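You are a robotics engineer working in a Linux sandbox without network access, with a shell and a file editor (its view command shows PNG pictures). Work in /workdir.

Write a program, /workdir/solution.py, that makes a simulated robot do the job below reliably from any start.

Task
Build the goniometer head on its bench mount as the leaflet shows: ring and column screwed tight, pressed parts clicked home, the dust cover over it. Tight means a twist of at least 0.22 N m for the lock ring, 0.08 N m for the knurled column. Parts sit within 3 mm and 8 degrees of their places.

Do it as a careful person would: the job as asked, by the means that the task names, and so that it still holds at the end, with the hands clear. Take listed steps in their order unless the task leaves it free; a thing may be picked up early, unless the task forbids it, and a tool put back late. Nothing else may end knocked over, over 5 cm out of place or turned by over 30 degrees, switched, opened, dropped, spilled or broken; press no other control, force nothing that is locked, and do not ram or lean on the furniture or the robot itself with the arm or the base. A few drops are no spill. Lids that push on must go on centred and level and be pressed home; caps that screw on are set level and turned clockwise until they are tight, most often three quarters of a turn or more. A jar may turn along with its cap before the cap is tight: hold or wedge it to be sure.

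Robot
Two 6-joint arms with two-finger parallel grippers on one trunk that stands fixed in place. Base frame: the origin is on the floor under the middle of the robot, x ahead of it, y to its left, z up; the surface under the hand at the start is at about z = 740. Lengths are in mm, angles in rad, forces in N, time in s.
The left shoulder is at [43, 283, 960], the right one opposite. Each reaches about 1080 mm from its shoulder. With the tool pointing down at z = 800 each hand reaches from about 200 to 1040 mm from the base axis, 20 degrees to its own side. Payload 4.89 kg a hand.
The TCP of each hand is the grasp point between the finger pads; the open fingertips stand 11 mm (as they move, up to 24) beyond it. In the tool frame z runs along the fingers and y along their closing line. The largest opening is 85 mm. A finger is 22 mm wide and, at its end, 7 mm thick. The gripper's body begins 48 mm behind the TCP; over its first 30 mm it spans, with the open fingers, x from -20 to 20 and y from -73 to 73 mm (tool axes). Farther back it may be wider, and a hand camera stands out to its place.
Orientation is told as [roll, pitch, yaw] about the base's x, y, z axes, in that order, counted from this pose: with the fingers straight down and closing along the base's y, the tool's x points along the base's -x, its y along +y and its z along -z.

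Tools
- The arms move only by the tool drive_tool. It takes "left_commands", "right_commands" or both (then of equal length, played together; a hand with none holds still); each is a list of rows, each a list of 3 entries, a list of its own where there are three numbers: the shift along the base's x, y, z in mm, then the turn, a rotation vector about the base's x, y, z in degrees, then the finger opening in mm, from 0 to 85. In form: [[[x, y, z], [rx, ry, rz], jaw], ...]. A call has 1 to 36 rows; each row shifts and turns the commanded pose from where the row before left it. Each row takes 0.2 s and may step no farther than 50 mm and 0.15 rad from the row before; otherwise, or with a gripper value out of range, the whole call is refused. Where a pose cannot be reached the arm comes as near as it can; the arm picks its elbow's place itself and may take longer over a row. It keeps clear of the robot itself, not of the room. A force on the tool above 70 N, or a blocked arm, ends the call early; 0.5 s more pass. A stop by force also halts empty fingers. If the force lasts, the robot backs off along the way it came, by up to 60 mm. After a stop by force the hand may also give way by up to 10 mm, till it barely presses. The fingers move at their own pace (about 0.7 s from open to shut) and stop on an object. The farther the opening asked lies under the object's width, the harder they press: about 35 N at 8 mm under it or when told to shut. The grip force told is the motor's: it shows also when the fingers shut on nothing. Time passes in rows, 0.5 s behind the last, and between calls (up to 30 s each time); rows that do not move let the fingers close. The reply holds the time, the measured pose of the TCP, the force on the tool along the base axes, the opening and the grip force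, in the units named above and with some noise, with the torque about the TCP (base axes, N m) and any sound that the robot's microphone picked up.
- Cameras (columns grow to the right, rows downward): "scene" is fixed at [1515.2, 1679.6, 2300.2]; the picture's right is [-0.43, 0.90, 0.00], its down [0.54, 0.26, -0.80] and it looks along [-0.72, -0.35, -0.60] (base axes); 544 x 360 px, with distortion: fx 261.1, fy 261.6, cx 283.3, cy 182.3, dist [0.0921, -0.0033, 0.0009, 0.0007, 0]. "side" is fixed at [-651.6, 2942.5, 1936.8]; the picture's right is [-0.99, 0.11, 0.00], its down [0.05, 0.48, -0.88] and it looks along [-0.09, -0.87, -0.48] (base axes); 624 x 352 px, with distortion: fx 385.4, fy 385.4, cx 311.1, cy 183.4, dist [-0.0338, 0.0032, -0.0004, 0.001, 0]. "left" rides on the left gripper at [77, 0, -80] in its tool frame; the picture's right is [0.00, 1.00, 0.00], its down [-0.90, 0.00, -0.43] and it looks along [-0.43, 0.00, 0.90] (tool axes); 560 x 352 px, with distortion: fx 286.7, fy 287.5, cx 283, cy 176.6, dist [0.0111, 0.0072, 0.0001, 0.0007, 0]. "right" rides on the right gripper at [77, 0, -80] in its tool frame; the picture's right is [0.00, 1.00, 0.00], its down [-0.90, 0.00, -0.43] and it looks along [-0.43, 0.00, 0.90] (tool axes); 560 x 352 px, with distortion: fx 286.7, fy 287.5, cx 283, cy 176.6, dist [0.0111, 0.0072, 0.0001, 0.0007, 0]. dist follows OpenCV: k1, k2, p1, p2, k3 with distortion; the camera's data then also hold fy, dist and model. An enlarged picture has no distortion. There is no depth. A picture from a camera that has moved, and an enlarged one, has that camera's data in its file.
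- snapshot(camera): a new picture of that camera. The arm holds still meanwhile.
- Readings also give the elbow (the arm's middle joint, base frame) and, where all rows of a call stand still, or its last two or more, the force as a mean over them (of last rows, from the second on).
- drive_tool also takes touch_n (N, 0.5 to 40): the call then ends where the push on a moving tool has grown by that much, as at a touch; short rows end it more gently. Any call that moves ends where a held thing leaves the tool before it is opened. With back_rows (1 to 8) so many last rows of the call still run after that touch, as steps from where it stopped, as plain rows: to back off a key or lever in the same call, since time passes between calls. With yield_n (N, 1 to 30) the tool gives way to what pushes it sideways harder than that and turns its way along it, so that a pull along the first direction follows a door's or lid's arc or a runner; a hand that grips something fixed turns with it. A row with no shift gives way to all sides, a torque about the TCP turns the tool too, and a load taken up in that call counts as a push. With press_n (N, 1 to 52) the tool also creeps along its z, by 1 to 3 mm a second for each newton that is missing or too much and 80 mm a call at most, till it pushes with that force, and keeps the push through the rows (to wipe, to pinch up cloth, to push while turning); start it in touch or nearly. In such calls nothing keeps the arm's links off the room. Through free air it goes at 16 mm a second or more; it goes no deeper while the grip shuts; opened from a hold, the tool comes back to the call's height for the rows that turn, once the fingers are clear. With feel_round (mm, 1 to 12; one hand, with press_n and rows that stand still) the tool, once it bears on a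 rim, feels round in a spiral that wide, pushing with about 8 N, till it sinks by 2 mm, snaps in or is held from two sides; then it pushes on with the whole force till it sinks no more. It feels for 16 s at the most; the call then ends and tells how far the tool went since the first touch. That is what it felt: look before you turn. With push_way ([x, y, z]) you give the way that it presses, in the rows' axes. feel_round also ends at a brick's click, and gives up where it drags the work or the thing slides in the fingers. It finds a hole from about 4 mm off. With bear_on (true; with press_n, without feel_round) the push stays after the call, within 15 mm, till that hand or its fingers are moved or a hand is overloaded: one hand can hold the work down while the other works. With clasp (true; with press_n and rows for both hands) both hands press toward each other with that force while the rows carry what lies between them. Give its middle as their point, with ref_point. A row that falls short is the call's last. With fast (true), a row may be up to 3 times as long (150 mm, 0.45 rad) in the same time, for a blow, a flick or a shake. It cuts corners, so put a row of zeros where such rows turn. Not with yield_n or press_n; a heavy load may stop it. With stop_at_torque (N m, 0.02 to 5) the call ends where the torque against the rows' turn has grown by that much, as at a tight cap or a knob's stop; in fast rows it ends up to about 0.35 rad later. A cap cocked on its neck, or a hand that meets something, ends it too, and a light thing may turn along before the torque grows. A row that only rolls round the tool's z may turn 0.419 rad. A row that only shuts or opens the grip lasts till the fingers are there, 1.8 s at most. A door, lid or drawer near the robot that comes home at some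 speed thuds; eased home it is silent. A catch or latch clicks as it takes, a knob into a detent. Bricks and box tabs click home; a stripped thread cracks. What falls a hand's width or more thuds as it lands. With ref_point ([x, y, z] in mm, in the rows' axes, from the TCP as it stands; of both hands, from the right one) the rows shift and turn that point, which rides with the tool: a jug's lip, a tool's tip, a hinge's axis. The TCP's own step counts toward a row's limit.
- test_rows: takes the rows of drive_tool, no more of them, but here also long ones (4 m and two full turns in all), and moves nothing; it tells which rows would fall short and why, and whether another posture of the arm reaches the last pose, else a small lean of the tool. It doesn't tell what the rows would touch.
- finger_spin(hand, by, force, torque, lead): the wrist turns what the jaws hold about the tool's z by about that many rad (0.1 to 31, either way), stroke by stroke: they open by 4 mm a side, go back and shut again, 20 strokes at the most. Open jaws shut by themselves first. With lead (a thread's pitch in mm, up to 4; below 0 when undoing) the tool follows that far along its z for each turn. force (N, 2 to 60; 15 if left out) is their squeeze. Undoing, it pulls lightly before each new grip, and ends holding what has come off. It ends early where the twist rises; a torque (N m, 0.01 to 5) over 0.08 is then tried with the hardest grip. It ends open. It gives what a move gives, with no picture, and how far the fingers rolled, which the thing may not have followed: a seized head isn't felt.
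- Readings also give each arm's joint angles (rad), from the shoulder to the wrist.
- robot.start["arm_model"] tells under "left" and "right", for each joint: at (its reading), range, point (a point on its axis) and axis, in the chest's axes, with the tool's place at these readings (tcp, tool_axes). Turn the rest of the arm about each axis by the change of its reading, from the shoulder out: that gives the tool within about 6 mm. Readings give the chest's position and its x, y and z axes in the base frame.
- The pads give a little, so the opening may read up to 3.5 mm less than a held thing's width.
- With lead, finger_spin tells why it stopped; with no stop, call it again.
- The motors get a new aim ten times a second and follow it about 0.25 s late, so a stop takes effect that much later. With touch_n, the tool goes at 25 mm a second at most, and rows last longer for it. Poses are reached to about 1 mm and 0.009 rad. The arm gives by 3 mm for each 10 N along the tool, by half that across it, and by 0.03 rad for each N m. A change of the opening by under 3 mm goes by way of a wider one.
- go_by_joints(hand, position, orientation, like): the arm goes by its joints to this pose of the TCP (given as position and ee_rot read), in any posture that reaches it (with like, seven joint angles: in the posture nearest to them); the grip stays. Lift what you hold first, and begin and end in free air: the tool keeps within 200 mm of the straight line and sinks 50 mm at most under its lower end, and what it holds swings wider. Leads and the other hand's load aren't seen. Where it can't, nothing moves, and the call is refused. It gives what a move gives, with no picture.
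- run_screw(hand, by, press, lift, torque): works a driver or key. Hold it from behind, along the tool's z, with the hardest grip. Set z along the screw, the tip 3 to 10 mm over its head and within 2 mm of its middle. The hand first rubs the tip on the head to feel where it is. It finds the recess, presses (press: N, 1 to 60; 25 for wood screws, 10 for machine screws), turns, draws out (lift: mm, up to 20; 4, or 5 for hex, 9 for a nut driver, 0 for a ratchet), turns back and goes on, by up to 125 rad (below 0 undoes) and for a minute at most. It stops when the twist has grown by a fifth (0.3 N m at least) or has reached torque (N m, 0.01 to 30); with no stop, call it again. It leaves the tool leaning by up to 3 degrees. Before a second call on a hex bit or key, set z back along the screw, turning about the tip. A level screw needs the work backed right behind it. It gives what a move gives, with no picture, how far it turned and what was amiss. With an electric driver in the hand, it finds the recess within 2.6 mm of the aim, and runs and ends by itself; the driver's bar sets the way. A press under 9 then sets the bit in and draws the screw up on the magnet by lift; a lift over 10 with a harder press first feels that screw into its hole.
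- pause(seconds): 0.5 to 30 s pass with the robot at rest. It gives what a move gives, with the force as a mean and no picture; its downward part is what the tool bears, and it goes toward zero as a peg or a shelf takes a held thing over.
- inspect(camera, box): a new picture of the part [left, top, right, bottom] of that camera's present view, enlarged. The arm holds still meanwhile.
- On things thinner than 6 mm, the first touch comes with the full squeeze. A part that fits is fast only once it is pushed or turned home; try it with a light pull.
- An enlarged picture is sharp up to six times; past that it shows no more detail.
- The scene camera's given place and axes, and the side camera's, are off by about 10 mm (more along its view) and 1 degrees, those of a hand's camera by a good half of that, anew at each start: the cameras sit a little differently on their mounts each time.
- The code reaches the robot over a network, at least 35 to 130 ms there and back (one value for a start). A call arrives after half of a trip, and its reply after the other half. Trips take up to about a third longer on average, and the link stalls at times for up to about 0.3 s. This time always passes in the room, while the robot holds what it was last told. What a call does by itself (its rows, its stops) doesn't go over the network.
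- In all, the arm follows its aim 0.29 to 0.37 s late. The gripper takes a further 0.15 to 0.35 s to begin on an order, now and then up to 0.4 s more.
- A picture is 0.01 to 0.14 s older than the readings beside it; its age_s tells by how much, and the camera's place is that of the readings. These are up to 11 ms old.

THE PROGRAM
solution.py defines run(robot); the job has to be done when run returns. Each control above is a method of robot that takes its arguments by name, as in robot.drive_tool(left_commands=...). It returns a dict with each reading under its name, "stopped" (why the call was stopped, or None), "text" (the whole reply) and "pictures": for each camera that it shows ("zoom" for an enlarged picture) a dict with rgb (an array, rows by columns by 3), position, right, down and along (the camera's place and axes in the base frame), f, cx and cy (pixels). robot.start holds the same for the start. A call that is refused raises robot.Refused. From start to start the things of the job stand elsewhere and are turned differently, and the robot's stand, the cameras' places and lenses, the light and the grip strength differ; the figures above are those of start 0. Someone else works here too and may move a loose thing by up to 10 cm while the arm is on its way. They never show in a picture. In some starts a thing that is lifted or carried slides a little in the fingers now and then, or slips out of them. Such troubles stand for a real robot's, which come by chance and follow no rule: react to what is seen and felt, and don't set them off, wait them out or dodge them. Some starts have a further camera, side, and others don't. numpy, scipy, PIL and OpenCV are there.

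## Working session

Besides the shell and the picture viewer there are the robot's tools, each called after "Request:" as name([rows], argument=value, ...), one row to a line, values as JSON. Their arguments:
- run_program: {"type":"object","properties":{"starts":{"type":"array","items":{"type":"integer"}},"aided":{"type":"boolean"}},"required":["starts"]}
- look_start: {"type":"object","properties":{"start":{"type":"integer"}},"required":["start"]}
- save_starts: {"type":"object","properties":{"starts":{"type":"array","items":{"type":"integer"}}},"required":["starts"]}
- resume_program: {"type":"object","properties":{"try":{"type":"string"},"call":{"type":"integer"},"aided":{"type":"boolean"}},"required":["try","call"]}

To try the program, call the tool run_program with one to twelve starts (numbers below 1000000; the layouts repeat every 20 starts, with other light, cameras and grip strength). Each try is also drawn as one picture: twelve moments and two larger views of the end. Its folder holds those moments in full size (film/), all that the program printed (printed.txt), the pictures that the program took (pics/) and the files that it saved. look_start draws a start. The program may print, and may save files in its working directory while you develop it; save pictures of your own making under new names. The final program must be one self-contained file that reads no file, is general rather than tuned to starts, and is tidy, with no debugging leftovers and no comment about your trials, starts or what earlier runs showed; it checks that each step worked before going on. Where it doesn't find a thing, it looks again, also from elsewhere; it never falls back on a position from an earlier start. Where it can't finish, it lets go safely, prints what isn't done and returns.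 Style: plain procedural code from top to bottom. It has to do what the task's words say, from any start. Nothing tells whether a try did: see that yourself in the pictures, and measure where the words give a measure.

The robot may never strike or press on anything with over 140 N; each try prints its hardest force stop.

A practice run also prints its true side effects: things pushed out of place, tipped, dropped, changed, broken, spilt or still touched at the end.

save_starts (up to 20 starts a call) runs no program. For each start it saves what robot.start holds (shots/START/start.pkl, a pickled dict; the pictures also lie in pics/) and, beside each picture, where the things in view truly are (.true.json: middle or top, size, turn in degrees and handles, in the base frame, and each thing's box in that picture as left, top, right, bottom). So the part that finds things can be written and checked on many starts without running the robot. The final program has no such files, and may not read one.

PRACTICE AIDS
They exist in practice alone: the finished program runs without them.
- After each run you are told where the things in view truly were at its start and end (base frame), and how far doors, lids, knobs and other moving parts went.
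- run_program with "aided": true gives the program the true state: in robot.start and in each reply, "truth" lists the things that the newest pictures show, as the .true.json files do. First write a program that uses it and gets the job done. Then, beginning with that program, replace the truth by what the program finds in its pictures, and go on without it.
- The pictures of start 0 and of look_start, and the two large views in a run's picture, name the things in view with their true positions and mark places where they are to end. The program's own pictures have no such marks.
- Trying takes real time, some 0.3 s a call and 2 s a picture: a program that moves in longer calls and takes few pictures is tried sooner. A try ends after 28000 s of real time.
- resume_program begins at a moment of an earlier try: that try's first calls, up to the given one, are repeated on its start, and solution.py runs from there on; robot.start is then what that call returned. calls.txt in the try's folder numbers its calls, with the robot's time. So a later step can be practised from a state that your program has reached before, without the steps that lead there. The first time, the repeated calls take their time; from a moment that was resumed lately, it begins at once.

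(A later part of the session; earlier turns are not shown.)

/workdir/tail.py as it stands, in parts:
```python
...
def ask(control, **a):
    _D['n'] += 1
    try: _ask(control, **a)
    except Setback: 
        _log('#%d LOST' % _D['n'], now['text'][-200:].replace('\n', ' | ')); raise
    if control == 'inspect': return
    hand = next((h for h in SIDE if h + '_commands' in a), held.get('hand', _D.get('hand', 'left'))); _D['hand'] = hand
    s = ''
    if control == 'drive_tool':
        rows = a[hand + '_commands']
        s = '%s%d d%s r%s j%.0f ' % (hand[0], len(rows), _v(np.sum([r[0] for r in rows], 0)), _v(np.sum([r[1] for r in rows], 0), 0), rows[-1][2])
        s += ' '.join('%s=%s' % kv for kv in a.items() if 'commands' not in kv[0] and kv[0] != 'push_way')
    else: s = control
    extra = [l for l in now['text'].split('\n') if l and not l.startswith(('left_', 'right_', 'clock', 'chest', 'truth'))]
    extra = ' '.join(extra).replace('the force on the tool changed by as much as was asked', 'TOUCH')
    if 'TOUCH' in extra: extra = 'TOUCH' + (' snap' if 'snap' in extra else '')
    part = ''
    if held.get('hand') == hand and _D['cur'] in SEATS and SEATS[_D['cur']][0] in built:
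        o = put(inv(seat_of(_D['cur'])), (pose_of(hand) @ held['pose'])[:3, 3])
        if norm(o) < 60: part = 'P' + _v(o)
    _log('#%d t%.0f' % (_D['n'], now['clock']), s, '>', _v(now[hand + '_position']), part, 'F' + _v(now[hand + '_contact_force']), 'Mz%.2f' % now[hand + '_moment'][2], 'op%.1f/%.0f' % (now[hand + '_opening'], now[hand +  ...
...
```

```bash
cd /workdir && cat > L.sh <<'E'
#!/bin/bash
# L.sh run part [from to]: compact log of one part's step
awk -v p="$2" '/^@fit_on/{on=($2==p)} on' runs/$1/log.txt | grep -v " pic " | sed -E 's/(left|right) joints allow.*\]//; s/ r\[-?0 -?0 -?0\]//; s/-0\.0/0/g; s/\.0([] ])/\1/g; s/ cpu[0-9]$//; s/  +/ /g; s/ t[0-9]+ / /; s/> \[[^]]*\] P/P/; s/d\[0 0 0\] //' | sed -n "${3:-1},${4:-9999}p" | cut -c1-170
E
chmod +x L.sh; sed -i "s/'chest', 'truth'))\]/'chest', 'truth')) and 'joints allow' not in l]/" tail.py
grep -h "=calibrate_camera\|=get_bear" runs/015_start{22,25,30}/log.txt | cut -c1-150; grep "^@fit_on\|^END" runs/015_start25/log.txt | tr '\n' ';'; ./L.sh 015_start25 base | tail -32; ./L.sh 015_start25 ring
```

```text
 =calibrate_camera True [1.5 -2.7 3.3] [-0.14 0.29 -0.32] mount [570.0 -30.2 746.0] y-0.1 t0.0 ERR[0.0 -0.2 -2.0] dyaw-0.1 tilt0/0 cpu3
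 =calibrate_camera True [1.2 3.8 1.9] [-0.34 -0.15 -0.22] mount [570.0 -29.9 746.0] y-0.1 t0.0 ERR[-0.0 0.1 -2.0] dyaw-0.1 tilt0/0 cpu3
=get_bearings True mount [570.0 -29.9 746.0] y-0.1 t0.0 leaflet [763.7 -92.7 738.0] y0.3 t0.0 | cover [665.1 -247.6 745.3] y0.1 t1.0  | sample [519.3 
 =calibrate_camera True [-1.0 7.3 0.0] [0.54 0.45 0.42] mount [619.9 -30.0 750.0] y-0.0 t0.1 ERR[-0.1 -0.0 2.0] dyaw-0.0 tilt0/0 cpu4
 =calibrate_camera True [1.6 6.4 -8.5] [-0.36 0.92 0.14] mount [620.0 -29.9 750.0] y-0.1 t0.1 ERR[0.0 0.1 2.0] dyaw-0.1 tilt0/0 cpu4
=get_bearings True mount [620.0 -29.9 750.0] y-0.1 t0.1 leaflet [800.6 -45.0 742.0] y0.6 t0.1 | cover [719.8 -253.3 749.0] y-0.0 t0.8  | sample [570.8
 =calibrate_camera True [-2.2 0.2 1.3] [-0.36 -0.16 0.56] mount [670.0 20.5 734.3] y-0.1 t0.1 ERR[-0.0 0.4 -13.7] dyaw-0.1 tilt0/0 cpu3
 =calibrate_camera True [-0.6 -3.8 16.7] [0.26 0.27 -0.19] mount [669.8 20.3 734.3] y0.0 t0.1 ERR[-0.2 0.2 -13.7] dyaw0.0 tilt0/0 cpu3
=get_bearings True mount [669.8 20.3 734.3] y0.0 t0.1 leaflet [857.8 -19.2 726.4] y2.6 t0.1 | sample [619.7 -228.3 760.0] y-0.0 t0.0  | lower [683.8 2
@fit_on base t66 call 50;@fit_on ring t149 call 79;@fit_on rail t352 call 195;@fit_on lower t481 call 273;@fit_on pin1 t1013 call 615;@fit_on upper t1066 call 650;@fit_on pin2 t1146 call 701;@fit_on column t1218 call 749;@fit_on cup t1356 call 831;@fit_on sample t1397 call 859;END t1507 calls 963; ~ [0.72, 0.76]
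 #64 r5 d[0 0 24] j0 > [606 -155.7 803.6] F[0.1 0.5 -0.9] Mz0.00 op25.6/35 
 =pick True held [0.2 -0.1 31.8] [0.1 3.4 4] ERR[1.7 0.1 -0.2] dyaw-4.5 tilt3/0
 @insert 
 #65 r13 d[46.5 124.2 35.1] r[-0 -3 2] j0 P[32.9 -1.1 23.8] F[-0.4 0.9 -1] Mz0.00 op25.6/36 
 @check_load 
 ~ [0.79, 0.75, 0.79, 0.78]
 =check_load held [0.2 -0.1 31.8] [0.1 3.4 4] ERR[1 -0.2 -0.2] dyaw-4.9 tilt0/3
 @measure_head 
 ~ [0.65]
 =measure_head mount [619.7 -30 750] y-0.1 t0.1 ERR[-0.3 -0.1 2] dyaw-0.1 tilt0/0
 #68 r4 d[-33.3 1.2 0] j0 P[-0.1 -1 25.4] F[0.5 0.8 -0.8] Mz0.03 op25.6/36 
 #69 r5 d[0 0 -16] j0 P[0.7 -0.7 9.2] F[0.1 0 -1.3] Mz02 op25.6/36 
 #70 r3 d[-0.5 0.5 -0.1] j0 P[0.3 0.1 8.9] F[-0.1 -0.5 -0.7] Mz0.03 op25.6/36 
 #71 r8 d[0 0 -10.1] j0 touch_n=3 P[0.3 -0.1 2.5] F[1.3 0.7 -0.6] Mz0.00 op25.6/36 TOUCH
 #72 r8 j0 press_n=6 P[0.9 -0.2 -0.2] F[0.9 -3.2 4.9] Mz07 op25.6/36 
 #73 r3 d[0.1 -0.5 2.1] j0 P[0.8 -0.2 -0.2] F[3.1 1.4 0] Mz03 op25.6/36 
 #74 r3 d[0.5 0.2 0] j0 P[0.8 -0.2 -0.1] F[1.3 0.7 -0.2] Mz03 op25.6/36 
 @check_load 
 ~ [0.82, 0.82, 0.82, 0.77]
 =check_load held [-0.4 -0.1 31.1] [-0.1 -1.4 4] ERR[0.8 -0.2 0.5] dyaw-5.1 tilt5/4
 =insert True
 #76 r1 j33 > [618.7 -30.1 813.6] F[0 -0.4 -0.3] Mz0.00 op32.8/0 
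 #77 r4 d[-1.5 0.2 24] j33 > [617.7 -30.9 836.4] F[0.3 0.9 0.1] Mz03 op32.8/0 
 @where_on_head 
 #78 r5 d[-8.2 0.4 17.5] r[0 4 0] j85 > [608.4 -29.7 854.4] F[-0.4 0.4 0.7] Mz0.00 op85.1/0 
 @measure_head 
 ~ [0.58]
 =measure_head mount [619.6 -30 750] y-0.1 t0.1 ERR[-0.4 0 2] dyaw-0.1 tilt0/0
 ~ [0.77, 0.77, 0.77, 0.46, 0.47]
 =where_on_head [0 0 0.2] truth: ERR[-0.4 -0.1 2] dyaw-2.1 tilt0/0
=fit_on True cpu13
@fit_on ring call 79
 @identify ring [744.9 14.2 748] y27 t0.0
 #80 r15 d[-179.7 -390.3 203] r[-0 -0 2] j85 > [429.9 -420 1059.5] F[-1.1 0.1 1] Mz01 op85.1/0 
 #81 l17 d[254.9 -495.8 -70] j85 > [685.6 -75.6 986.6] F[-0.5 -0.5 0.3] Mz01 op85.0/0 
 #83 l8 d[90 120 0] j85 > [773.9 44.7 987] F[-0.5 0.2 0] Mz0.01 op85.0/0 
 =identify ring [744.6 15 748] y13.4 ERR[0.6 0 0.5] dyaw-114.6 tilt0/0
 @plan ring
 =plan left w50+12 tip[0 0 4.5] yaw0/0 lean0/0
 @pick ring
 #85 l11 d[-30.4 -29.2 -176.8] j62 > [746.6 14.9 810.1] F[-0.2 1.2 -0.1] Mz0.01 op62.3/0 
 ~ [0.66, 0.66]
 #87 l4 d[0.2 -0.1 -26] r[-0 -0 -2] j62 > [746.6 15.1 783.1] F[-0.7 0.6 0.5] Mz0.02 op62.3/0 
 #88 l3 d[-1.8 -0.2 4.1] j62 > [744 14.8 788] F[-0.4 -1 -0.3] Mz0.00 op62.3/0 
 #89 l3 d[0.6 0.1 -0.6] j62 > [745 15 786.7] F[0.4 0 -0.6] Mz0.02 op62.3/0 
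 #90 l6 d[0 0 -14] j62 touch_n=4 > [744 14.9 773.7] F[0 0.1 0.3] Mz01 op62.3/0 
 #91 l1 j0 > [743.8 15.3 773.9] F[-0.4 -0.2 0.1] Mz0.00 op49.6/35 
 ~ [0.71, 0.72]
 #93 l5 d[0 0 24] j0 > [744 15.6 797.1] F[-0.1 -0.1 -0.4] Mz0.00 op49.6/36 
 =pick True held [-0.9 0.1 25.9] [-0.1 0.6 0] ERR[1 -0.4 -0.3] dyaw-116.8 tilt1/0
 @insert 
 #94 l11 d[-86.6 -44.4 53.2] r[-0 -1 4] j0 > [658.2 -29.4 850.5] F[0.7 -0.2 -1.6] Mz0.02 op49.6/36 
 @check_load 
 ~ [0.72, 0.72, 0.46, 0.54]
 =check_load held [-1 0 25] [-0.1 -1.6 0] ERR[1.1 -0.4 1] dyaw-116.9 tilt2/1
 @measure_head 
 ~ [0.7, 0.73]
 =measure_head mount [620 -30.1 750] y-0.2 t0.1 ERR[0 -0.1 2] dyaw-0.2 tilt0/0 | base [619.9 -30 782] y1.1 t0.1 ERR[-0.1 -0.1 2] dyaw-0.9 tilt0/0
 #97 l4 d[-38.7 -0.7 0] r[-0 2 -0] j0 P[-0.2 -0.1 49.2] F[-0.2 -0.5 -0.8] Mz0.00 op49.6/36 
 #98 l6 d[0 0 -27.9] j0 P[-1.4 0.3 21.7] F[-0.1 0.3 -0.7] Mz0.01 op49.6/35 
 #99 l3 d[1.4 -0.2 -0.7] j0 P[0 -0.4 21.4] F[0.7 -0.9 -1] Mz0.01 op49.6/35 
 #100 l3 d[0 0.3 -0.3] j0 P[1 0.2 20.8] F[1.4 0.1 -1.5] Mz0.01 op49.6/36 
 #101 l3 d[-0.7 -0.1 0.1] j0 P[0.5 1.2 20.7] F[0.3 -0.1 -1.8] Mz03 op49.6/36 
 #102 l3 d[-0.3 -0.9 0.2] j0 P[-0.3 0.7 21.1] F[0.3 0.6 -1.1] Mz0.01 op49.6/36 
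 #103 l3 d[0.3 -0.5 -0.1] j0 P[-0.1 -0.2 21.2] F[-0.4 0.2 -0.8] Mz0.03 op49.6/36 
 #104 l12 d[0 0 -18.4] j0 touch_n=3 P[-0.1 -0.3 13.4] F[0.4 0.4 -1.8] Mz01 op49.6/35 TOUCH
 #105 l8 j0 press_n=5 P[0 -0.3 6.6] F[2.7 1.2 0.6] Mz0.01 op49.6/36 
 #106 l3 d[0.4 0.2 0.3] j0 P[0 -0.4 6.1] F[0.3 0.7 -1.1] Mz01 op49.6/35 
 @check_load 
 ~ [0.67, 0.67, 0.65, 0.58]
 =check_load held [-1 0 25] [-0.1 -1.6 0] ERR[0.9 0.5 0.6] dyaw-116.9 tilt0/1
 #108 l5 d[0 0 17.9] j0 P[0.1 -0.2 24.8] F[0.4 -0.2 -1.8] Mz0.01 op49.6/36 
 #109 l11 d[39.8 0.9 23.3] j0 > [659.2 -30.4 848.5] F[-0.1 0.8 -2] Mz0.00 op49.6/36 
 @check_load 
 ~ [0.73, 0.73, 0.51, 0.47]
 =check_load held [-1 0 25] [-0.1 -1.6 0] ERR[0.4 -0.4 1] dyaw-116.4 tilt0/1
 @measure_head 
 ~ [0.67, 0.7]
 =measure_head mount [619.7 -30.1 750] y-0.1 t0.1 ERR[-0.3 -0.2 2] dyaw-0.1 tilt0/0 | base [619.5 -30.1 782] y1.9 t0.1 ERR[-0.5 -0.1 2] dyaw-0.1 tilt0/0
 #112 l4 d[-40.3 -0.8 0] j0 P[0.1 -0.5 46.4] F[0 -0.3 -0.7] Mz04 op49.6/35 
 #113 l6 d[0 0 -27] j0 P[-0.2 -1.1 20] F[-0.2 0.3 -1.3] Mz0.00 op49.6/35 
 #114 l3 d[0.2 1.1 1] j0 P[0 0 20.8] F[-0.5 0.9 -1.8] Mz02 op49.6/36 
 #115 l12 d[0 0 -18] j0 touch_n=3 P[0 0 15] F[0.8 1.3 -2.3] Mz0.02 op49.6/36 TOUCH
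 #116 l8 j0 press_n=9 feel_round=2.5 P[-0.3 0.3 1.9] F[-0.5 4.9 5.1] Mz0.00 op49.6/35 
 #117 l3 d[-0.1 0.7 2.1] j0 P[-0.3 0.2 1.9] F[0.1 0.3 -2.6] Mz02 op49.6/36 
 @check_load 
 ~ [0.68, 0.68, 0.71, 0.66]
 =check_load held [-1 0 25] [-0.1 -1.6 0] ERR[1.4 -0.1 0.4] dyaw-114.4 tilt0/0
 =insert True
 #119 l1 j57 > [619.1 -30.2 803] F[-0.6 0.1 0.2] Mz0.02 op56.9/0 
 #120 l4 d[0.7 -0.2 24] j57 > [618.5 -31 827.2] F[-0.2 -0.2 0.5] Mz01 op56.9/0 
 @where_on_head 
 #121 l1 d[0 0 1] j57 > [619.5 -30.6 828.4] F[-0.6 -0.7 -0.1] Mz02 op56.9/0 
 #122 l5 d[-10 -0.8 27] r[-0 -2 -0] j85 > [609.6 -31.1 855.1] F[0.2 0 1.1] Mz0.00 op85.2/0 
 @measure_head 
 ~ [0.52, 0.36]
 =measure_head mount [618.3 -30.1 750] y-0.7 t0.1 ERR[0.3 -0.2 2] dyaw-0.7 tilt0/0 | base [618.6 -30.1 782] y1.1 t0.1 ERR[0.6 -0.1 2] dyaw-0.9 tilt0/0
 ~ [0.74, 0.74, 0.74, 0.74, 0.44]
 =where_on_head [0 0 4.3] truth: ERR[0.3 -0.2 -1.5] dyaw-130.7 tilt0/0
 @screw_tight 
 #124 l2 d[8.7 0.3 -21.8] j60 > [617.6 -31.7 833.6] F[-0.3 0.3 0] Mz0.02 op59.9/0 
 #125 l9 d[0 0 -30] j60 touch_n=4 > [618.1 -31.7 803] F[0.3 -1.1 0.5] Mz0.03 op59.9/0 
 #126 l3 d[0.2 1.5 2.2] j60 > [618.2 -30 805.5] F[0.7 1.2 0.3] Mz0.02 op59.9/0 
 #127 l1 j58 > [618.2 -30 805.5] F[-0.8 -1.2 -0.6] Mz0.01 op58.3/0 
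 #128 l6 r[0 0 136] j58 > [618.1 -29.9 805.5] F[0.3 -0.9 -0.5] Mz01 op58.3/0 
 #129 l3 d[0.1 -0.2 -0.3] j58 > [618.1 -30 805.6] F[0.8 0.4 -0.4] Mz02 op58.3/0 
 #130 l1 j0 > [618.2 -29.8 805.6] F[-0.8 -0.2 2.6] Mz0.00 op49.6/35 
 #131 l14 d[0 0 -0.9] r[0 0 -327] j0 stop_at_torque=0.18 > [617.8 -30 805] F[-1.1 0.2 5.1] Mz0.05 op49.6/36 
 #132 l1 j58 > [617.8 -30 805] F[0.2 0.5 0.1] Mz01 op58.2/0 
 #133 l14 r[0 0 327] j58 > [618.5 -30.2 803.9] F[0.3 0.3 0.8] Mz0.00 op58.2/0 
 #134 l3 j58 > [618.6 -30.1 804] F[0.6 0 -0.3] Mz0.00 op58.2/0 
 #135 l1 j0 > [618.5 -30.2 804] F[0.2 -0.1 -0.9] Mz01 op49.8/36 
 #136 l14 d[0 0 -0.9] r[0 0 -327] j0 stop_at_torque=0.18 > [618.5 -30 803.1] F[0.4 0.4 2.5] Mz0.03 op49.8/36 
 #137 l1 j58 > [618.3 -30 802.2] F[-0.7 -0.6 -0.2] Mz01 op58.4/0 
 #138 l14 r[0 0 327] j58 > [617.8 -29.6 802.4] F[1.2 -0.5 0.1] Mz0.00 op58.4/0 
 #139 l3 j58 > [617.9 -29.6 802.6] F[1.1 1.5 0.3] Mz0.03 op58.4/0 
 #140 l1 j0 > [617.8 -29.6 802.6] F[0.6 0.6 -0.1] Mz0.00 op49.9/36 
 #141 l14 d[0 0 -0.9] r[0 0 -327] j0 stop_at_torque=0.18 > [617.6 -29.8 801.5] F[-3.3 0.7 2.9] Mz0.08 op49.9/35 
 #142 l1 j58 > [618.6 -29.5 800.5] F[-0.5 -0.2 -0.6] Mz0.02 op58.5/0 
 #143 l14 r[0 0 327] j58 > [618.1 -29.9 800.8] F[0 -0.1 -0.3] Mz02 op58.5/0 
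 #144 l3 j58 > [618.1 -30 800.7] F[0 -1.1 -0.7] Mz01 op58.5/0 
 #145 l1 j0 > [618.2 -29.9 800.8] F[0.1 -0.2 0.2] Mz0.00 op50.2/36 
 #146 l13 d[0 0 -0.8] r[0 0 -288] j0 stop_at_torque=0.18 > [618.1 -30.3 800.1] F[0.1 0.1 1.4] Mz0.05 op50.2/36 
 #147 l1 j58 > [618.1 -30.3 800.1] F[0.2 -0.1 -0.1] Mz0.00 op58.7/0 
 #148 l13 r[0 0 288] j58 > [618.3 -30.3 799.4] F[0.1 -0.5 -0.3] Mz0.02 op58.7/0 
 #149 l3 j58 > [618.2 -30.4 799.5] F[-0.7 -0.5 0] Mz02 op58.7/0 
 #150 l1 j0 > [618.4 -30.2 799.6] F[3.9 2.4 -0.3] Mz01 op49.8/36 
 #151 l36 d[0 0 -0.3] r[0 0 -103] j0 stop_at_torque=0.18 > [618.3 -30.1 799.2] F[3.5 -3.8 0.8] Mz0.02 op49.8/36 
 #152 l36 d[0 0 -0.3] r[0 0 -103] j0 stop_at_torque=0.18 > [618.3 -30.1 799.1] F[-0.7 0.1 -0.2] Mz-0.12 op49.8/36 stopped in row 28 (left hand): the torque grew by the am
 #153 l1 r[0 -0 -3] j0 > [618.3 -30 799.1] F[-1.5 -1.1 0] Mz0.08 op49.8/35 
 #154 pause > [618.3 -30.1 799] F[-1.2 0.5 1.3] Mz0.18 op49.8/36 
 #155 pause > [618.3 -30.1 799] F[-1 0.8 1.6] Mz0.10 op49.8/36 
 #156 pause > [618.3 -30.1 798.9] F[1 1.1 0.7] Mz0.12 op49.8/36 
 #157 l1 r[0 -0 -3] j0 > [618.3 -30 798.9] F[-1.7 -0.3 -0.1] Mz0.19 op49.8/35 
 #158 pause > [618.3 -30 798.9] F[-1 0.3 0] Mz0.13 op49.8/36 
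 #159 pause > [618.3 -29.9 798.8] F[-2 -0.6 1] Mz0.04 op49.8/36 
 #160 pause > [618.3 -29.9 798.8] F[-0.5 -0.9 0.5] Mz0.02 op49.8/36 
 #161 l1 r[0 -0 -3] j0 > [618.3 -29.9 798.8] F[0.2 -0.9 -0.2] Mz0.36 op49.8/36 
 #162 pause > [618.3 -29.9 798.7] F[1.5 0.4 0.3] Mz0.30 op49.8/35 
 #163 pause > [618.3 -29.9 798.7] F[1.5 1.4 0] Mz0.20 op49.8/36 
 #164 pause > [618.3 -29.9 798.7] F[2 0.1 -0.1] Mz0.05 op49.8/36 
 #165 l1 r[0 -0 -3] j0 > [618.3 -29.9 798.7] F[-2.4 -0.6 1.6] Mz0.28 op49.8/36 
 #166 pause > [618.3 -29.9 798.6] F[-2 -0.3 0.5] Mz0.17 op49.8/36 
 #167 pause > [618.3 -29.9 798.6] F[-2.3 0.3 2] Mz0.16 op49.8/36 
 #168 pause > [618.3 -29.9 798.6] F[-3.1 -1.7 -0.4] Mz0.02 op49.8/36 
 #169 l1 r[0 -0 -3] j0 > [618.2 -29.9 798.6] F[2.3 0.7 -0.3] Mz0.40 op49.8/36 
 #170 pause > [618.1 -29.9 798.5] F[4.2 1.2 0.5] Mz0.31 op49.8/35 
 #171 pause > [618.1 -30 798.5] F[5.3 2.3 0.4] Mz0.24 op49.8/36 
 #172 pause > [618 -30 798.5] F[6 3.4 0.2] Mz0.11 op49.8/36 
 #173 l1 r[0 -0 -3] j0 > [617.8 -29.6 798.5] F[2.6 1.4 1.1] Mz0.42 op49.8/36 
 #174 pause > [617.8 -29.6 798.5] F[0.6 0.1 0] Mz0.13 op49.8/35 
 #175 pause > [617.8 -29.7 798.5] F[0.7 1.4 -0.4] Mz0.14 op49.8/36 
 #176 pause > [617.8 -29.7 798.6] F[-1 -0.6 0.3] Mz07 op49.8/36 
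 #177 l1 r[0 -0 -3] j0 > [618 -29.8 798.6] F[0.7 -0.3 -0.5] Mz0.29 op49.4/35 
 #178 pause > [617.9 -29.8 798.6] F[-0.6 -0.5 1.7] Mz0.17 op49.4/35 
 #179 pause > [617.9 -29.8 798.6] F[-0.1 -0.6 1.1] Mz0.08 op49.4/35 
 #180 pause > [617.9 -29.8 798.6] F[0.7 0.5 0.2] Mz0.10 op49.4/34 
 #181 l1 r[0 -0 -3] j0 > [617.9 -29.7 798.5] F[0.7 0.5 0.1] Mz0.47 op49.4/35 
 #182 pause > [617.9 -29.6 798.5] F[0.9 0.3 1.3] Mz0.25 op49.4/36 
 #183 pause > [617.9 -29.6 798.5] F[2.2 0.4 -0.8] Mz0.30 op49.4/35 
 #184 pause > [617.9 -29.7 798.5] F[2.9 0.3 -0.8] Mz0.22 op49.4/35 
 #185 l1 r[0 -0 -3] j0 > [618.1 -29.9 798.5] F[-1 3.1 -0.4] Mz0.53 op49.4/35 
 #186 pause > [618.1 -30 798.5] F[-1.2 2.1 -0.2] Mz0.33 op49.4/35 
 #187 pause > [618.2 -30.4 798.5] F[0.4 2.5 -0.2] Mz0.09 op49.4/35 
 #188 pause > [618 -30.7 798.6] F[1.7 1.1 0] Mz0.13 op49.4/35 
 #189 l1 r[0 -0 -3] j0 > [618 -30.8 798.6] F[-0.3 -0.6 0.7] Mz0.55 op49.4/36 
 #190 pause > [618 -30.8 798.6] F[0.2 -1.1 -0.5] Mz0.47 op49.4/35 
 #191 pause > [618 -30.8 798.6] F[1 -0.3 0.7] Mz0.38 op49.4/36 
 #192 pause > [618 -30.8 798.6] F[1 -1.3 0] Mz0.18 op49.4/36 
 #193 l1 r[-0 0 1] j0 > [618 -30.8 798.6] F[0.2 -0.4 0.2] Mz02 op49.4/36 
 #194 l1 j60 > [618 -30.7 799.7] F[-0.1 0.3 0.1] Mz02 op60.0/0 
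 #195 l5 d[0 0.1 24] j60 > [618.4 -29.9 823.4] F[0.4 -0.5 0] Mz04 op60.0/0 
 =screw_tight True
=fit_on True
```

```bash
cd /workdir && sed -i 's/s\/-0\\.0\/0\/g; /s\/-0\\.0([] ])\/0\\1\/g; /' L.sh; ./L.sh 015_start25 column | tail -42 | grep -v pause; ./L.sh 015_start25 rail | grep -v "^ ~\|r3 d\|@" | head -60
```

```text
 #792 r14 d[0 0 -0.9] r[0 0 -327] j0 stop_at_torque=0.10400000000000001 > [622.9 -35.4 877.1] F[1.9 2 2.6] Mz0.00 op22.1/36 
 #793 r1 j30 > [622.2 -36.2 876.1] F[0.5 0.3 0.6] Mz0.00 op29.5/0 
 #794 r14 r[0 0 327] j30 > [622.9 -35.8 876.2] F[0.1 0.5 -0.5] Mz0.00 op29.5/0 
 #795 r3 j30 > [623 -35.8 876.2] F[-0.1 0.4 -0.3] Mz-0.03 op29.5/0 
 #796 r1 j0 > [623 -35.8 876.2] F[-0.6 0.3 -1.3] Mz0.00 op22.3/36 
 #797 r14 d[0 0 -0.9] r[0 0 -327] j0 stop_at_torque=0.10400000000000001 > [622.9 -35.4 875.2] F[0 1.1 1.1] Mz0.02 op21.3/36 
 #798 r1 j30 > [622.9 -35.4 875.2] F[-0.4 0.3 0.8] Mz-0.01 op29.2/0 
 #799 r14 r[0 0 327] j30 > [623 -35.9 874.6] F[-0.1 -0.2 0.1] Mz-0.02 op29.2/0 
 #800 r3 j30 > [623 -35.9 874.6] F[-0.9 0.9 -0.2] Mz-0.04 op29.2/0 
 #801 r1 j0 > [623 -35.8 874.7] F[-0.5 -0.4 0.1] Mz0.01 op22.0/36 
 #802 r13 d[0 0 -0.8] r[0 0 -289] j0 stop_at_torque=0.10400000000000001 > [622.8 -35.6 874] F[-1.3 1.4 2] Mz0.02 op22.0/36 
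 #803 r1 j30 > [622.6 -36.2 873.4] F[-0.1 0.2 0.6] Mz-0.01 op29.3/0 
 #804 r13 r[0 0 288] j30 > [622.6 -36.2 873.3] F[-0.5 0.2 -0.8] Mz0.00 op29.3/0 
 #805 r3 j30 > [622.7 -36.2 873.4] F[0.1 0.3 -0.4] Mz-0.01 op29.3/0 
 #806 r1 j0 > [622.6 -36.1 873.5] F[0.1 0.6 -0.5] Mz-0.01 op22.1/36 
 #807 r36 d[0 0 -0.3] r[0 0 -103] j0 stop_at_torque=0.10400000000000001 > [622.1 -35.8 873.5] F[-0.9 0.4 0.9] Mz-0.01 op22.1/36 
 #808 r36 d[0 0 -0.3] r[0 0 -103] j0 stop_at_torque=0.10400000000000001 > [622.1 -35.7 873.2] F[-0.9 0.3 0.4] Mz-0.01 op22.1/36 stopped in row 23 (right hand): the torque
 #809 r1 r[-0 0 -3] j0 > [621.9 -35.6 873.2] F[-0.3 -0.4 -0.1] Mz0.10 op22.1/36 
 #813 r1 r[-0 0 -3] j0 > [621.9 -35.6 873.2] F[-1.2 0.6 -1.3] Mz0.16 op22.1/36 
 #817 r1 r[-0 0 -3] j0 > [621.9 -35.6 873.1] F[0.2 0.3 0.6] Mz0.16 op22.1/36 
 #821 r1 r[-0 0 -3] j0 > [621.8 -35.6 873.1] F[-0.7 -0.5 -0.5] Mz0.17 op22.1/36 
 #825 r1 r[-0 0 -3] j0 > [621.8 -35.5 873.1] F[-0.8 0.7 -0.3] Mz0.26 op22.1/35 
 #829 r1 r[0 -0 1] j0 > [621.9 -35.8 873.1] F[-1.3 2.3 -0.6] Mz0.13 op22.1/36 
 #830 r1 j32 > [622.1 -36.1 873.2] F[-0.4 -0.8 -0.8] Mz0.01 op31.4/0 
 #831 r4 d[0 -0.1 24] j32 > [622.2 -36.1 897.9] F[0.5 0.2 0.2] Mz0.01 op31.4/0 
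 =screw_tight True
=fit_on True
 #196 l3 d[0 0 126.9] j60 > [617.7 -29.3 951.8] F[1.2 0.9 0.5] Mz0.00 op60.0/0 
 #197 l13 d[-188.3 450 110] r[0 0 71] j85 > [429.1 418.2 1060] F[-0.7 0.4 -0.4] Mz0.03 op85.1/0 
 #198 r14 d[-9.5 429.8 -70] j85 > [419.4 10.2 988.3] F[0.8 -0.4 0.3] Mz0.01 op85.1/0 
 #200 r8 d[90 -120 0] j85 > [508.4 -108.7 988.1] F[-0.1 0.1 0.6] Mz-0.01 op85.1/0 
 =identify rail [483 -81.3 740] y79.4 ERR[0.1 -0.4 0] dyaw-0.6 tilt0/0
 =plan right w30+12 tip[0 -1 1.2] yaw-10/-88 lean0/0
 #202 r11 d[-26.4 28.6 -185.3] r[-0 -0 -11] j42 > [482.7 -80.5 804.8] F[0.2 -0.2 0.5] Mz-0.01 op41.9/0 
 !pick Setback('it is not where it was')
 #204 r1 j50 > [482.7 -80.5 804.9] F[-0.8 -0.5 0] Mz-0.02 op50.1/0 
 #205 r4 d[0 0 24] j50 > [484.2 -81.7 828.2] F[1 0.5 -0.4] Mz-0.01 op50.1/0 
 =back_off None
 #207 r7 d[-63.9 90.7 40] r[0 0 11] j85 > [420.8 7.7 988.6] F[0.5 0.1 -0.5] Mz-0.03 op84.8/0 
 #209 r8 d[90 -120 0] j85 > [508.7 -110.9 987.4] F[-1.1 -0.6 -0.2] Mz-0.01 op84.8/0 
 =identify None
 #211 r10 d[-237 -0.4 0] j85 > [273.6 -110.1 988.2] F[-1.1 -0.2 -0.6] Mz-0.05 op84.8/0 
 #213 r8 d[90 -120 0] j85 > [361.3 -231.8 989.1] F[0.2 0.2 -0.1] Mz0.02 op84.8/0 
 =identify None
 #215 r6 d[67 -188.8 70] j85 > [429.6 -420.6 1060.7] F[0.7 0.1 0.1] Mz0.01 op84.8/0 
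 #216 l16 d[-150.4 -498.6 -70] j85 > [277.9 -78.7 991.4] F[0.3 0.4 0.4] Mz-0.02 op85.1/0 
 #218 l8 d[90 120 0] j85 > [369.4 41.3 991.4] F[0.6 0.1 -0.7] Mz0.00 op85.1/0 
 =identify None
 #220 l14 d[372.4 208.6 70] j85 > [740.2 249.9 1060.6] F[-0.3 0.3 -1] Mz0.03 op85.1/0 
 #221 r12 d[312 170 0] j85 > [742 -250.9 1057.1] F[0.6 -0.1 -0.4] Mz-0.01 op84.8/0 
 #232 l10 d[-250 0 0] j85 > [490.3 249.9 1060.5] F[-0.4 -0.7 0.6] Mz-0.02 op85.1/0 
 #233 r10 d[-250 0 0] j85 > [491.8 -251.9 1060.1] F[0.3 -0.6 0] Mz0.00 op84.8/0 
 =survey cover [719.1 -254.3 749.4] y0 t0.2 | sample [570.7 -279.6 760] y14.1 | lower [560.5 190.1 748] y-22 t0 | upper [737.9 267.7 748] y46.8 t0 | column [682.7 -152.4 
 #244 l6 d[-62 170 0] j85 > [427.3 418.6 1058.8] F[-0.1 -0.6 0] Mz-0.02 op85.1/0 
 #245 r12 d[-110.7 317.2 -70] j85 > [380.3 68.5 987.2] F[0.1 -0.8 -0.1] Mz-0.01 op84.8/0 
 #247 r8 d[90 -120 0] j85 > [469.1 -54.3 989] F[-0.4 0.7 -0.1] Mz-0.01 op84.8/0 
 =identify rail [444.4 -25.2 740] y84.8 ERR[0.4 0.3 0] dyaw-0.2 tilt0/0
 =plan right w50+12 tip[0 5 1.2] yaw84/1 lean0/0
 #249 r20 d[-31.8 28.1 -188.1] r[-0 -0 85] j62 > [437.9 -24.6 801.6] F[-0.7 -0.9 0.5] Mz0.00 op62.1/0 
 #251 r4 d[0 0.9 -26] j62 > [438 -24.5 775.6] F[0.2 -0.3 -0.6] Mz-0.02 op62.1/0 
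 #255 r6 d[0 0 -14] j62 touch_n=4 > [439.9 -23.2 761.1] F[0 0.4 -0.3] Mz0.01 op62.1/0 
 #256 r1 j0 > [439.9 -23.2 761.3] F[0.6 0.8 0.5] Mz0.01 op50.0/36 
 #258 r5 d[0 0 24] j0 > [438.9 -23.9 785.6] F[-0.5 -0.3 0.4] Mz0.01 op50.0/35 
 =pick True held [-0.1 -5 21.3] [0 0.2 -0.2] ERR[-0.1 1.1 -0.7] dyaw0.5 tilt1/0
 #259 r18 d[223.4 -3.6 66.5] r[0 -0 -84] j0 P[45.7 -2.7 23.8] F[0.4 -0.1 -0.2] Mz-0.04 op50.0/35 
 =check_load held [-0.7 -5.4 21.7] [0 -1.6 -0.2] ERR[1.6 -0.4 -0.6] dyaw0.6 tilt2/0
 =measure_head mount [618 -30.9 750] y-3.2 t0.1 ERR[0 0.1 2] dyaw-0.2 tilt0/0 | ring [618 -31.1 776] y-3.3 t0.1 ERR[0 -0.1 2.5] dyaw-105.3 tilt0/0
 #262 r4 d[-45 1.5 0] r[-0 2 -3] j0 P[1 -0.6 23.1] F[0 -0.2 -0.5] Mz0.01 op50.0/36 
 #263 r4 d[0 0 -15.6] j0 P[0.5 0.2 7.6] F[0.7 0.3 -0.9] Mz0.00 op50.0/36 
 #266 r8 d[0 0 -10.3] j0 touch_n=3 P[0.4 0.1 3.2] F[0.1 0.1 0.4] Mz-0.01 op50.0/35 TOUCH
 #267 r8 j0 press_n=18 P[1.8 -1 -2.9] F[-2.5 -7.7 18.6] Mz0.02 op50.0/35 heard: snap
 =insert True
 #270 r1 j57 > [619.4 -27.6 824.9] F[-0.5 0.8 1.3] Mz-0.03 op57.4/0 
 #271 r4 d[0.5 -0.1 24] j57 > [619.8 -26.9 848.3] F[-0.3 0 -0.9] Mz0.01 op57.4/0 
 #272 r5 d[-12.6 -2.6 8.1] r[-0 -1 0] j85 > [606.7 -30 856.5] F[0 -0.9 0] Mz0.00 op85.1/0 
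 =measure_head mount [617.8 -31.1 750] y-3.3 t0.1 ERR[-0.2 -0.1 2] dyaw-0.3 tilt0/0 | ring [617.8 -31.3 776] y-3.4 t0.1 ERR[-0.2 -0.4 2.5] dyaw-105.4 tilt0/0
 =where_on_head [0 0 -0.1] truth: ERR[0.2 0.7 2] dyaw0.4 tilt0/0
=fit_on True cpu48
```

```bash
cd /workdir && ./L.sh 015_start25 lower | grep -v "^ ~\|@" | sed -n 12,62p | cut -c1-140;  ./L.sh 015_start25 lower | grep "=slide_on\|=plan"
```

```text
 #286 l1 j0 > [555.4 194.2 773] F[-0.3 -0.8 0] Mz-0.02 op50.2/36 
 #288 l5 d[0 0 24] j0 > [554.9 194 796.2] F[-0.7 -0.2 -0.3] Mz0.01 op50.2/35 
 =pick True held [0.4 -4.8 25] [-0.2 0.7 0.1] ERR[-0.3 0.7 -0.3] dyaw0.4 tilt1/0
 #289 l15 d[61.8 -180.2 66.3] r[1 -0 20] j0 P[2.2 45.6 25.8] F[0.3 0.8 0.5] Mz0.00 op50.2/35 
 =check_load held [0.4 -4.8 25] [-0.2 0.7 0.1] ERR[-0.5 1.3 0.3] dyaw-0.2 tilt0/1
 =measure_head mount [618.1 -31.1 750] y-3.3 t0.1 ERR[0.1 -0.1 2] dyaw-0.3 tilt0/0 | rail [618.1 -32.2 806] y-1.5 t0.1 ERR[0.2 -0.2 2] dyaw0
 #292 l2 d[-3.3 -12.7 0] j0 P[-1.5 34 25.6] F[0.1 -0.5 -0.8] Mz0.03 op50.2/36 
 #293 l5 d[0 0 -21.9] j0 P[-1 33.6 3.2] F[0 1 -0.8] Mz-0.01 op50.2/36 
 #294 l3 d[0.7 -0.5 -0.1] j0 P[0 33.4 2.9] F[0.3 0 -1] Mz-0.04 op50.2/35 
 #295 l3 d[0 -0.3 0.1] j0 P[0 33.3 3] F[0 0 -0.4] Mz-0.01 op50.2/35 
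 #296 l6 d[0 0 -3] j0 touch_n=3 P[0.4 33.3 -0.4] F[0.2 -0.5 -0.8] Mz0.02 op50.2/35 
 #297 l7 d[-0.3 -11.3 0] j0 P[0.7 21.3 -1] F[2.3 -0.6 -3.8] Mz0.02 op50.2/36 
 #298 l3 d[0.3 0 -1.6] j0 P[0.7 21.3 -1.2] F[-0.9 0.7 -0.1] Mz0.00 op50.2/36 
 #299 l6 d[-0.2 -7.3 0] j0 P[0.6 13.4 -1.4] F[0 0.7 -0.4] Mz0.00 op50.2/35 
 #300 l6 d[-0.2 -6.4 0] j0 P[0.6 6.8 -1.2] F[0.9 1.3 -0.8] Mz0.01 op50.2/35 
 #301 l5 d[-0.1 -4.3 0] j0 P[0.4 3.9 -1.3] F[3.7 1.8 0.5] Mz-0.02 op50.2/36 
 #302 l3 d[0.5 0 0.2] j0 P[0.6 3.8 -1.1] F[0.9 0.2 -1.1] Mz0.01 op50.2/35 
 #303 l4 d[-0.1 -2.8 0] j0 P[0.5 2 -1.5] F[1.4 5.4 0.1] Mz-0.02 op50.2/36 
 #304 l4 d[-0.1 -2 0] j0 P[0.5 1.9 -1.4] F[0.3 11.3 0] Mz-0.08 op50.2/36 
 #305 l3 d[0 1.7 0] j0 P[0.4 1.8 -1.5] F[0.3 4.5 0.1] Mz0.00 op50.2/36 
 #306 l3 d[0 0.7 0] j0 P[0.3 1.8 -1.4] F[2.6 1.5 -1.1] Mz-0.03 op50.2/36 
 #307 l3 d[0.4 0.2 -0.5] j0 P[0.3 1.8 -1.5] F[-0.3 1 0.9] Mz-0.02 op50.2/36 
 #308 l11 d[0.8 32.2 0.1] j0 P[0.3 33.6 -1.4] F[-0.8 0.4 -1.3] Mz0.00 op50.2/36 
 #309 l7 d[1.9 10.8 26.8] j0 P[3.2 44.8 23.9] F[-0.2 -0.2 -0.5] Mz0.01 op50.2/35 
 =check_load held [0.4 -4.8 25] [-0.2 0.7 0.1] ERR[-0.5 1.6 0.4] dyaw-0.1 tilt0/1
 =measure_head mount [618.1 -31.4 750] y-3.2 t0.1 ERR[0.1 -0.5 2] dyaw-0.2 tilt0/0 | rail [618 -32.5 806] y-1.4 t0.1 ERR[0.1 -0.5 2] dyaw0.6
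 #312 l2 d[-3.3 -12.1 0] j0 P[1 32.9 23.8] F[-0.3 -0.3 -0.7] Mz0.02 op50.2/35 
 #313 l5 d[0 0 -21.9] j0 P[0.3 32.6 3] F[0.4 -0.3 -0.7] Mz0.01 op50.2/35 
 #314 l3 d[-0.2 0.3 0] j0 P[0.3 32.6 3] F[0.2 -1.4 -0.3] Mz-0.01 op50.2/35 
 #315 l3 d[-0.2 0.3 0] j0 P[-0.2 33.3 3] F[-0.4 0.2 -0.3] Mz0.01 op50.2/35 
 #316 l7 d[0 0 -4.5] j0 touch_n=3 P[-0.6 33.1 -1.3] F[-0.2 -0.5 0.1] Mz-0.01 op50.2/36 
 #317 l7 d[-0.3 -11.1 0] j0 P[0.2 22.7 -1.4] F[3.6 2.6 0] Mz0.02 op50.2/35 
 #318 l3 d[0.5 0 0] j0 P[0.2 22.5 -1.4] F[0.3 0 0.6] Mz-0.02 op50.2/35 
 #319 l6 d[-0.2 -8.5 0] j0 P[0.4 15 -1.6] F[4.4 2.8 0.1] Mz0.00 op50.2/35 
 #320 l3 d[0.6 0 0] j0 P[0.2 14 -1.6] F[1 1 0.3] Mz0.04 op50.2/36 
 #321 l6 d[-0.2 -7 0] j0 P[0.3 6.3 -1.4] F[1.9 1.1 0] Mz0.00 op50.2/36 
 #322 l5 d[-0.1 -3.8 0] j0 P[0.2 2.9 -1.5] F[1.5 1.6 0] Mz-0.02 op50.2/36 
 #323 l4 d[0 -1.9 0] j0 P[0.4 1.8 -1.3] F[0.5 4.2 1.4] Mz-0.05 op50.2/36 
 #324 l4 d[0 -1.8 0] j0 P[0.4 1.7 -1.3] F[-0.2 7.4 0.9] Mz-0.06 op50.2/36 
 #325 l3 d[0 1.1 0.4] j0 P[0.3 1.6 -1.3] F[1.7 4.4 -1] Mz-0.05 op50.2/36 
 #326 l3 d[0.3 0.7 -0.4] j0 P[0.4 1.6 -1.3] F[-0.8 3.7 0.3] Mz-0.03 op50.2/36 
 #327 l3 d[-0.1 0.6 0.1] j0 P[0.3 1.7 -1.2] F[3.1 2.1 0.4] Mz-0.04 op50.2/36 
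 #328 l11 d[0.8 32.3 0.1] j0 P[0.3 32.5 -0.9] F[0.1 0.7 -0.4] Mz-0.01 op50.2/35 
 #329 l7 d[2.1 11 26.4] j0 P[2.3 44.4 25.7] F[-0.2 0.5 -0.7] Mz0.01 op50.2/35 
 =check_load held [0.4 -4.8 25] [-0.2 0.7 0.1] ERR[0.4 0.9 0.2] dyaw-0.1 tilt0/1
 =measure_head mount [617.9 -31.6 750] y-3.2 t0.1 ERR[-0.1 0.4 2] dyaw-0.2 tilt0/0 | rail [617.8 -32.6 806] y-1.4 t0.1 ERR[-0.1 0.4 2] dyaw-
 #332 l2 d[-3.4 -12 0] j0 P[-1.1 32.3 24.7] F[0.3 -0.7 -0.1] Mz0.04 op50.2/36 
 #333 l5 d[0 0 -21.9] j0 P[-0.3 32.4 3.8] F[-0.1 0.6 0.4] Mz0.00 op50.2/35 
 #334 l3 d[0.2 0.4 -0.6] j0 P[-0.5 32.6 2.8] F[-0.2 0 -0.5] Mz-0.01 op50.2/36 
 #335 l3 d[0.4 0.3 0.2] j0 P[-0.5 32.6 2.9] F[0.3 0.4 -0.5] Mz0.02 op50.2/35 
 #336 l3 d[0.4 0.3 0.1] j0 P[-0.5 32.6 2.9] F[0.3 0.3 -0.3] Mz0.00 op50.2/36 
 =plan left w50+12 tip[-5 0 3.8] yaw67/88 lean0/0
 =slide_on False
 =plan left w50+12 tip[-5 0 3.8] yaw68/88 lean0/0
 =slide_on False
 =plan left w50+12 tip[-5 0 3.8] yaw68/89 lean0/0
 =slide_on False
 =plan left w50+12 tip[-5 0 3.8] yaw68/84 lean0/0
 =slide_on True
```

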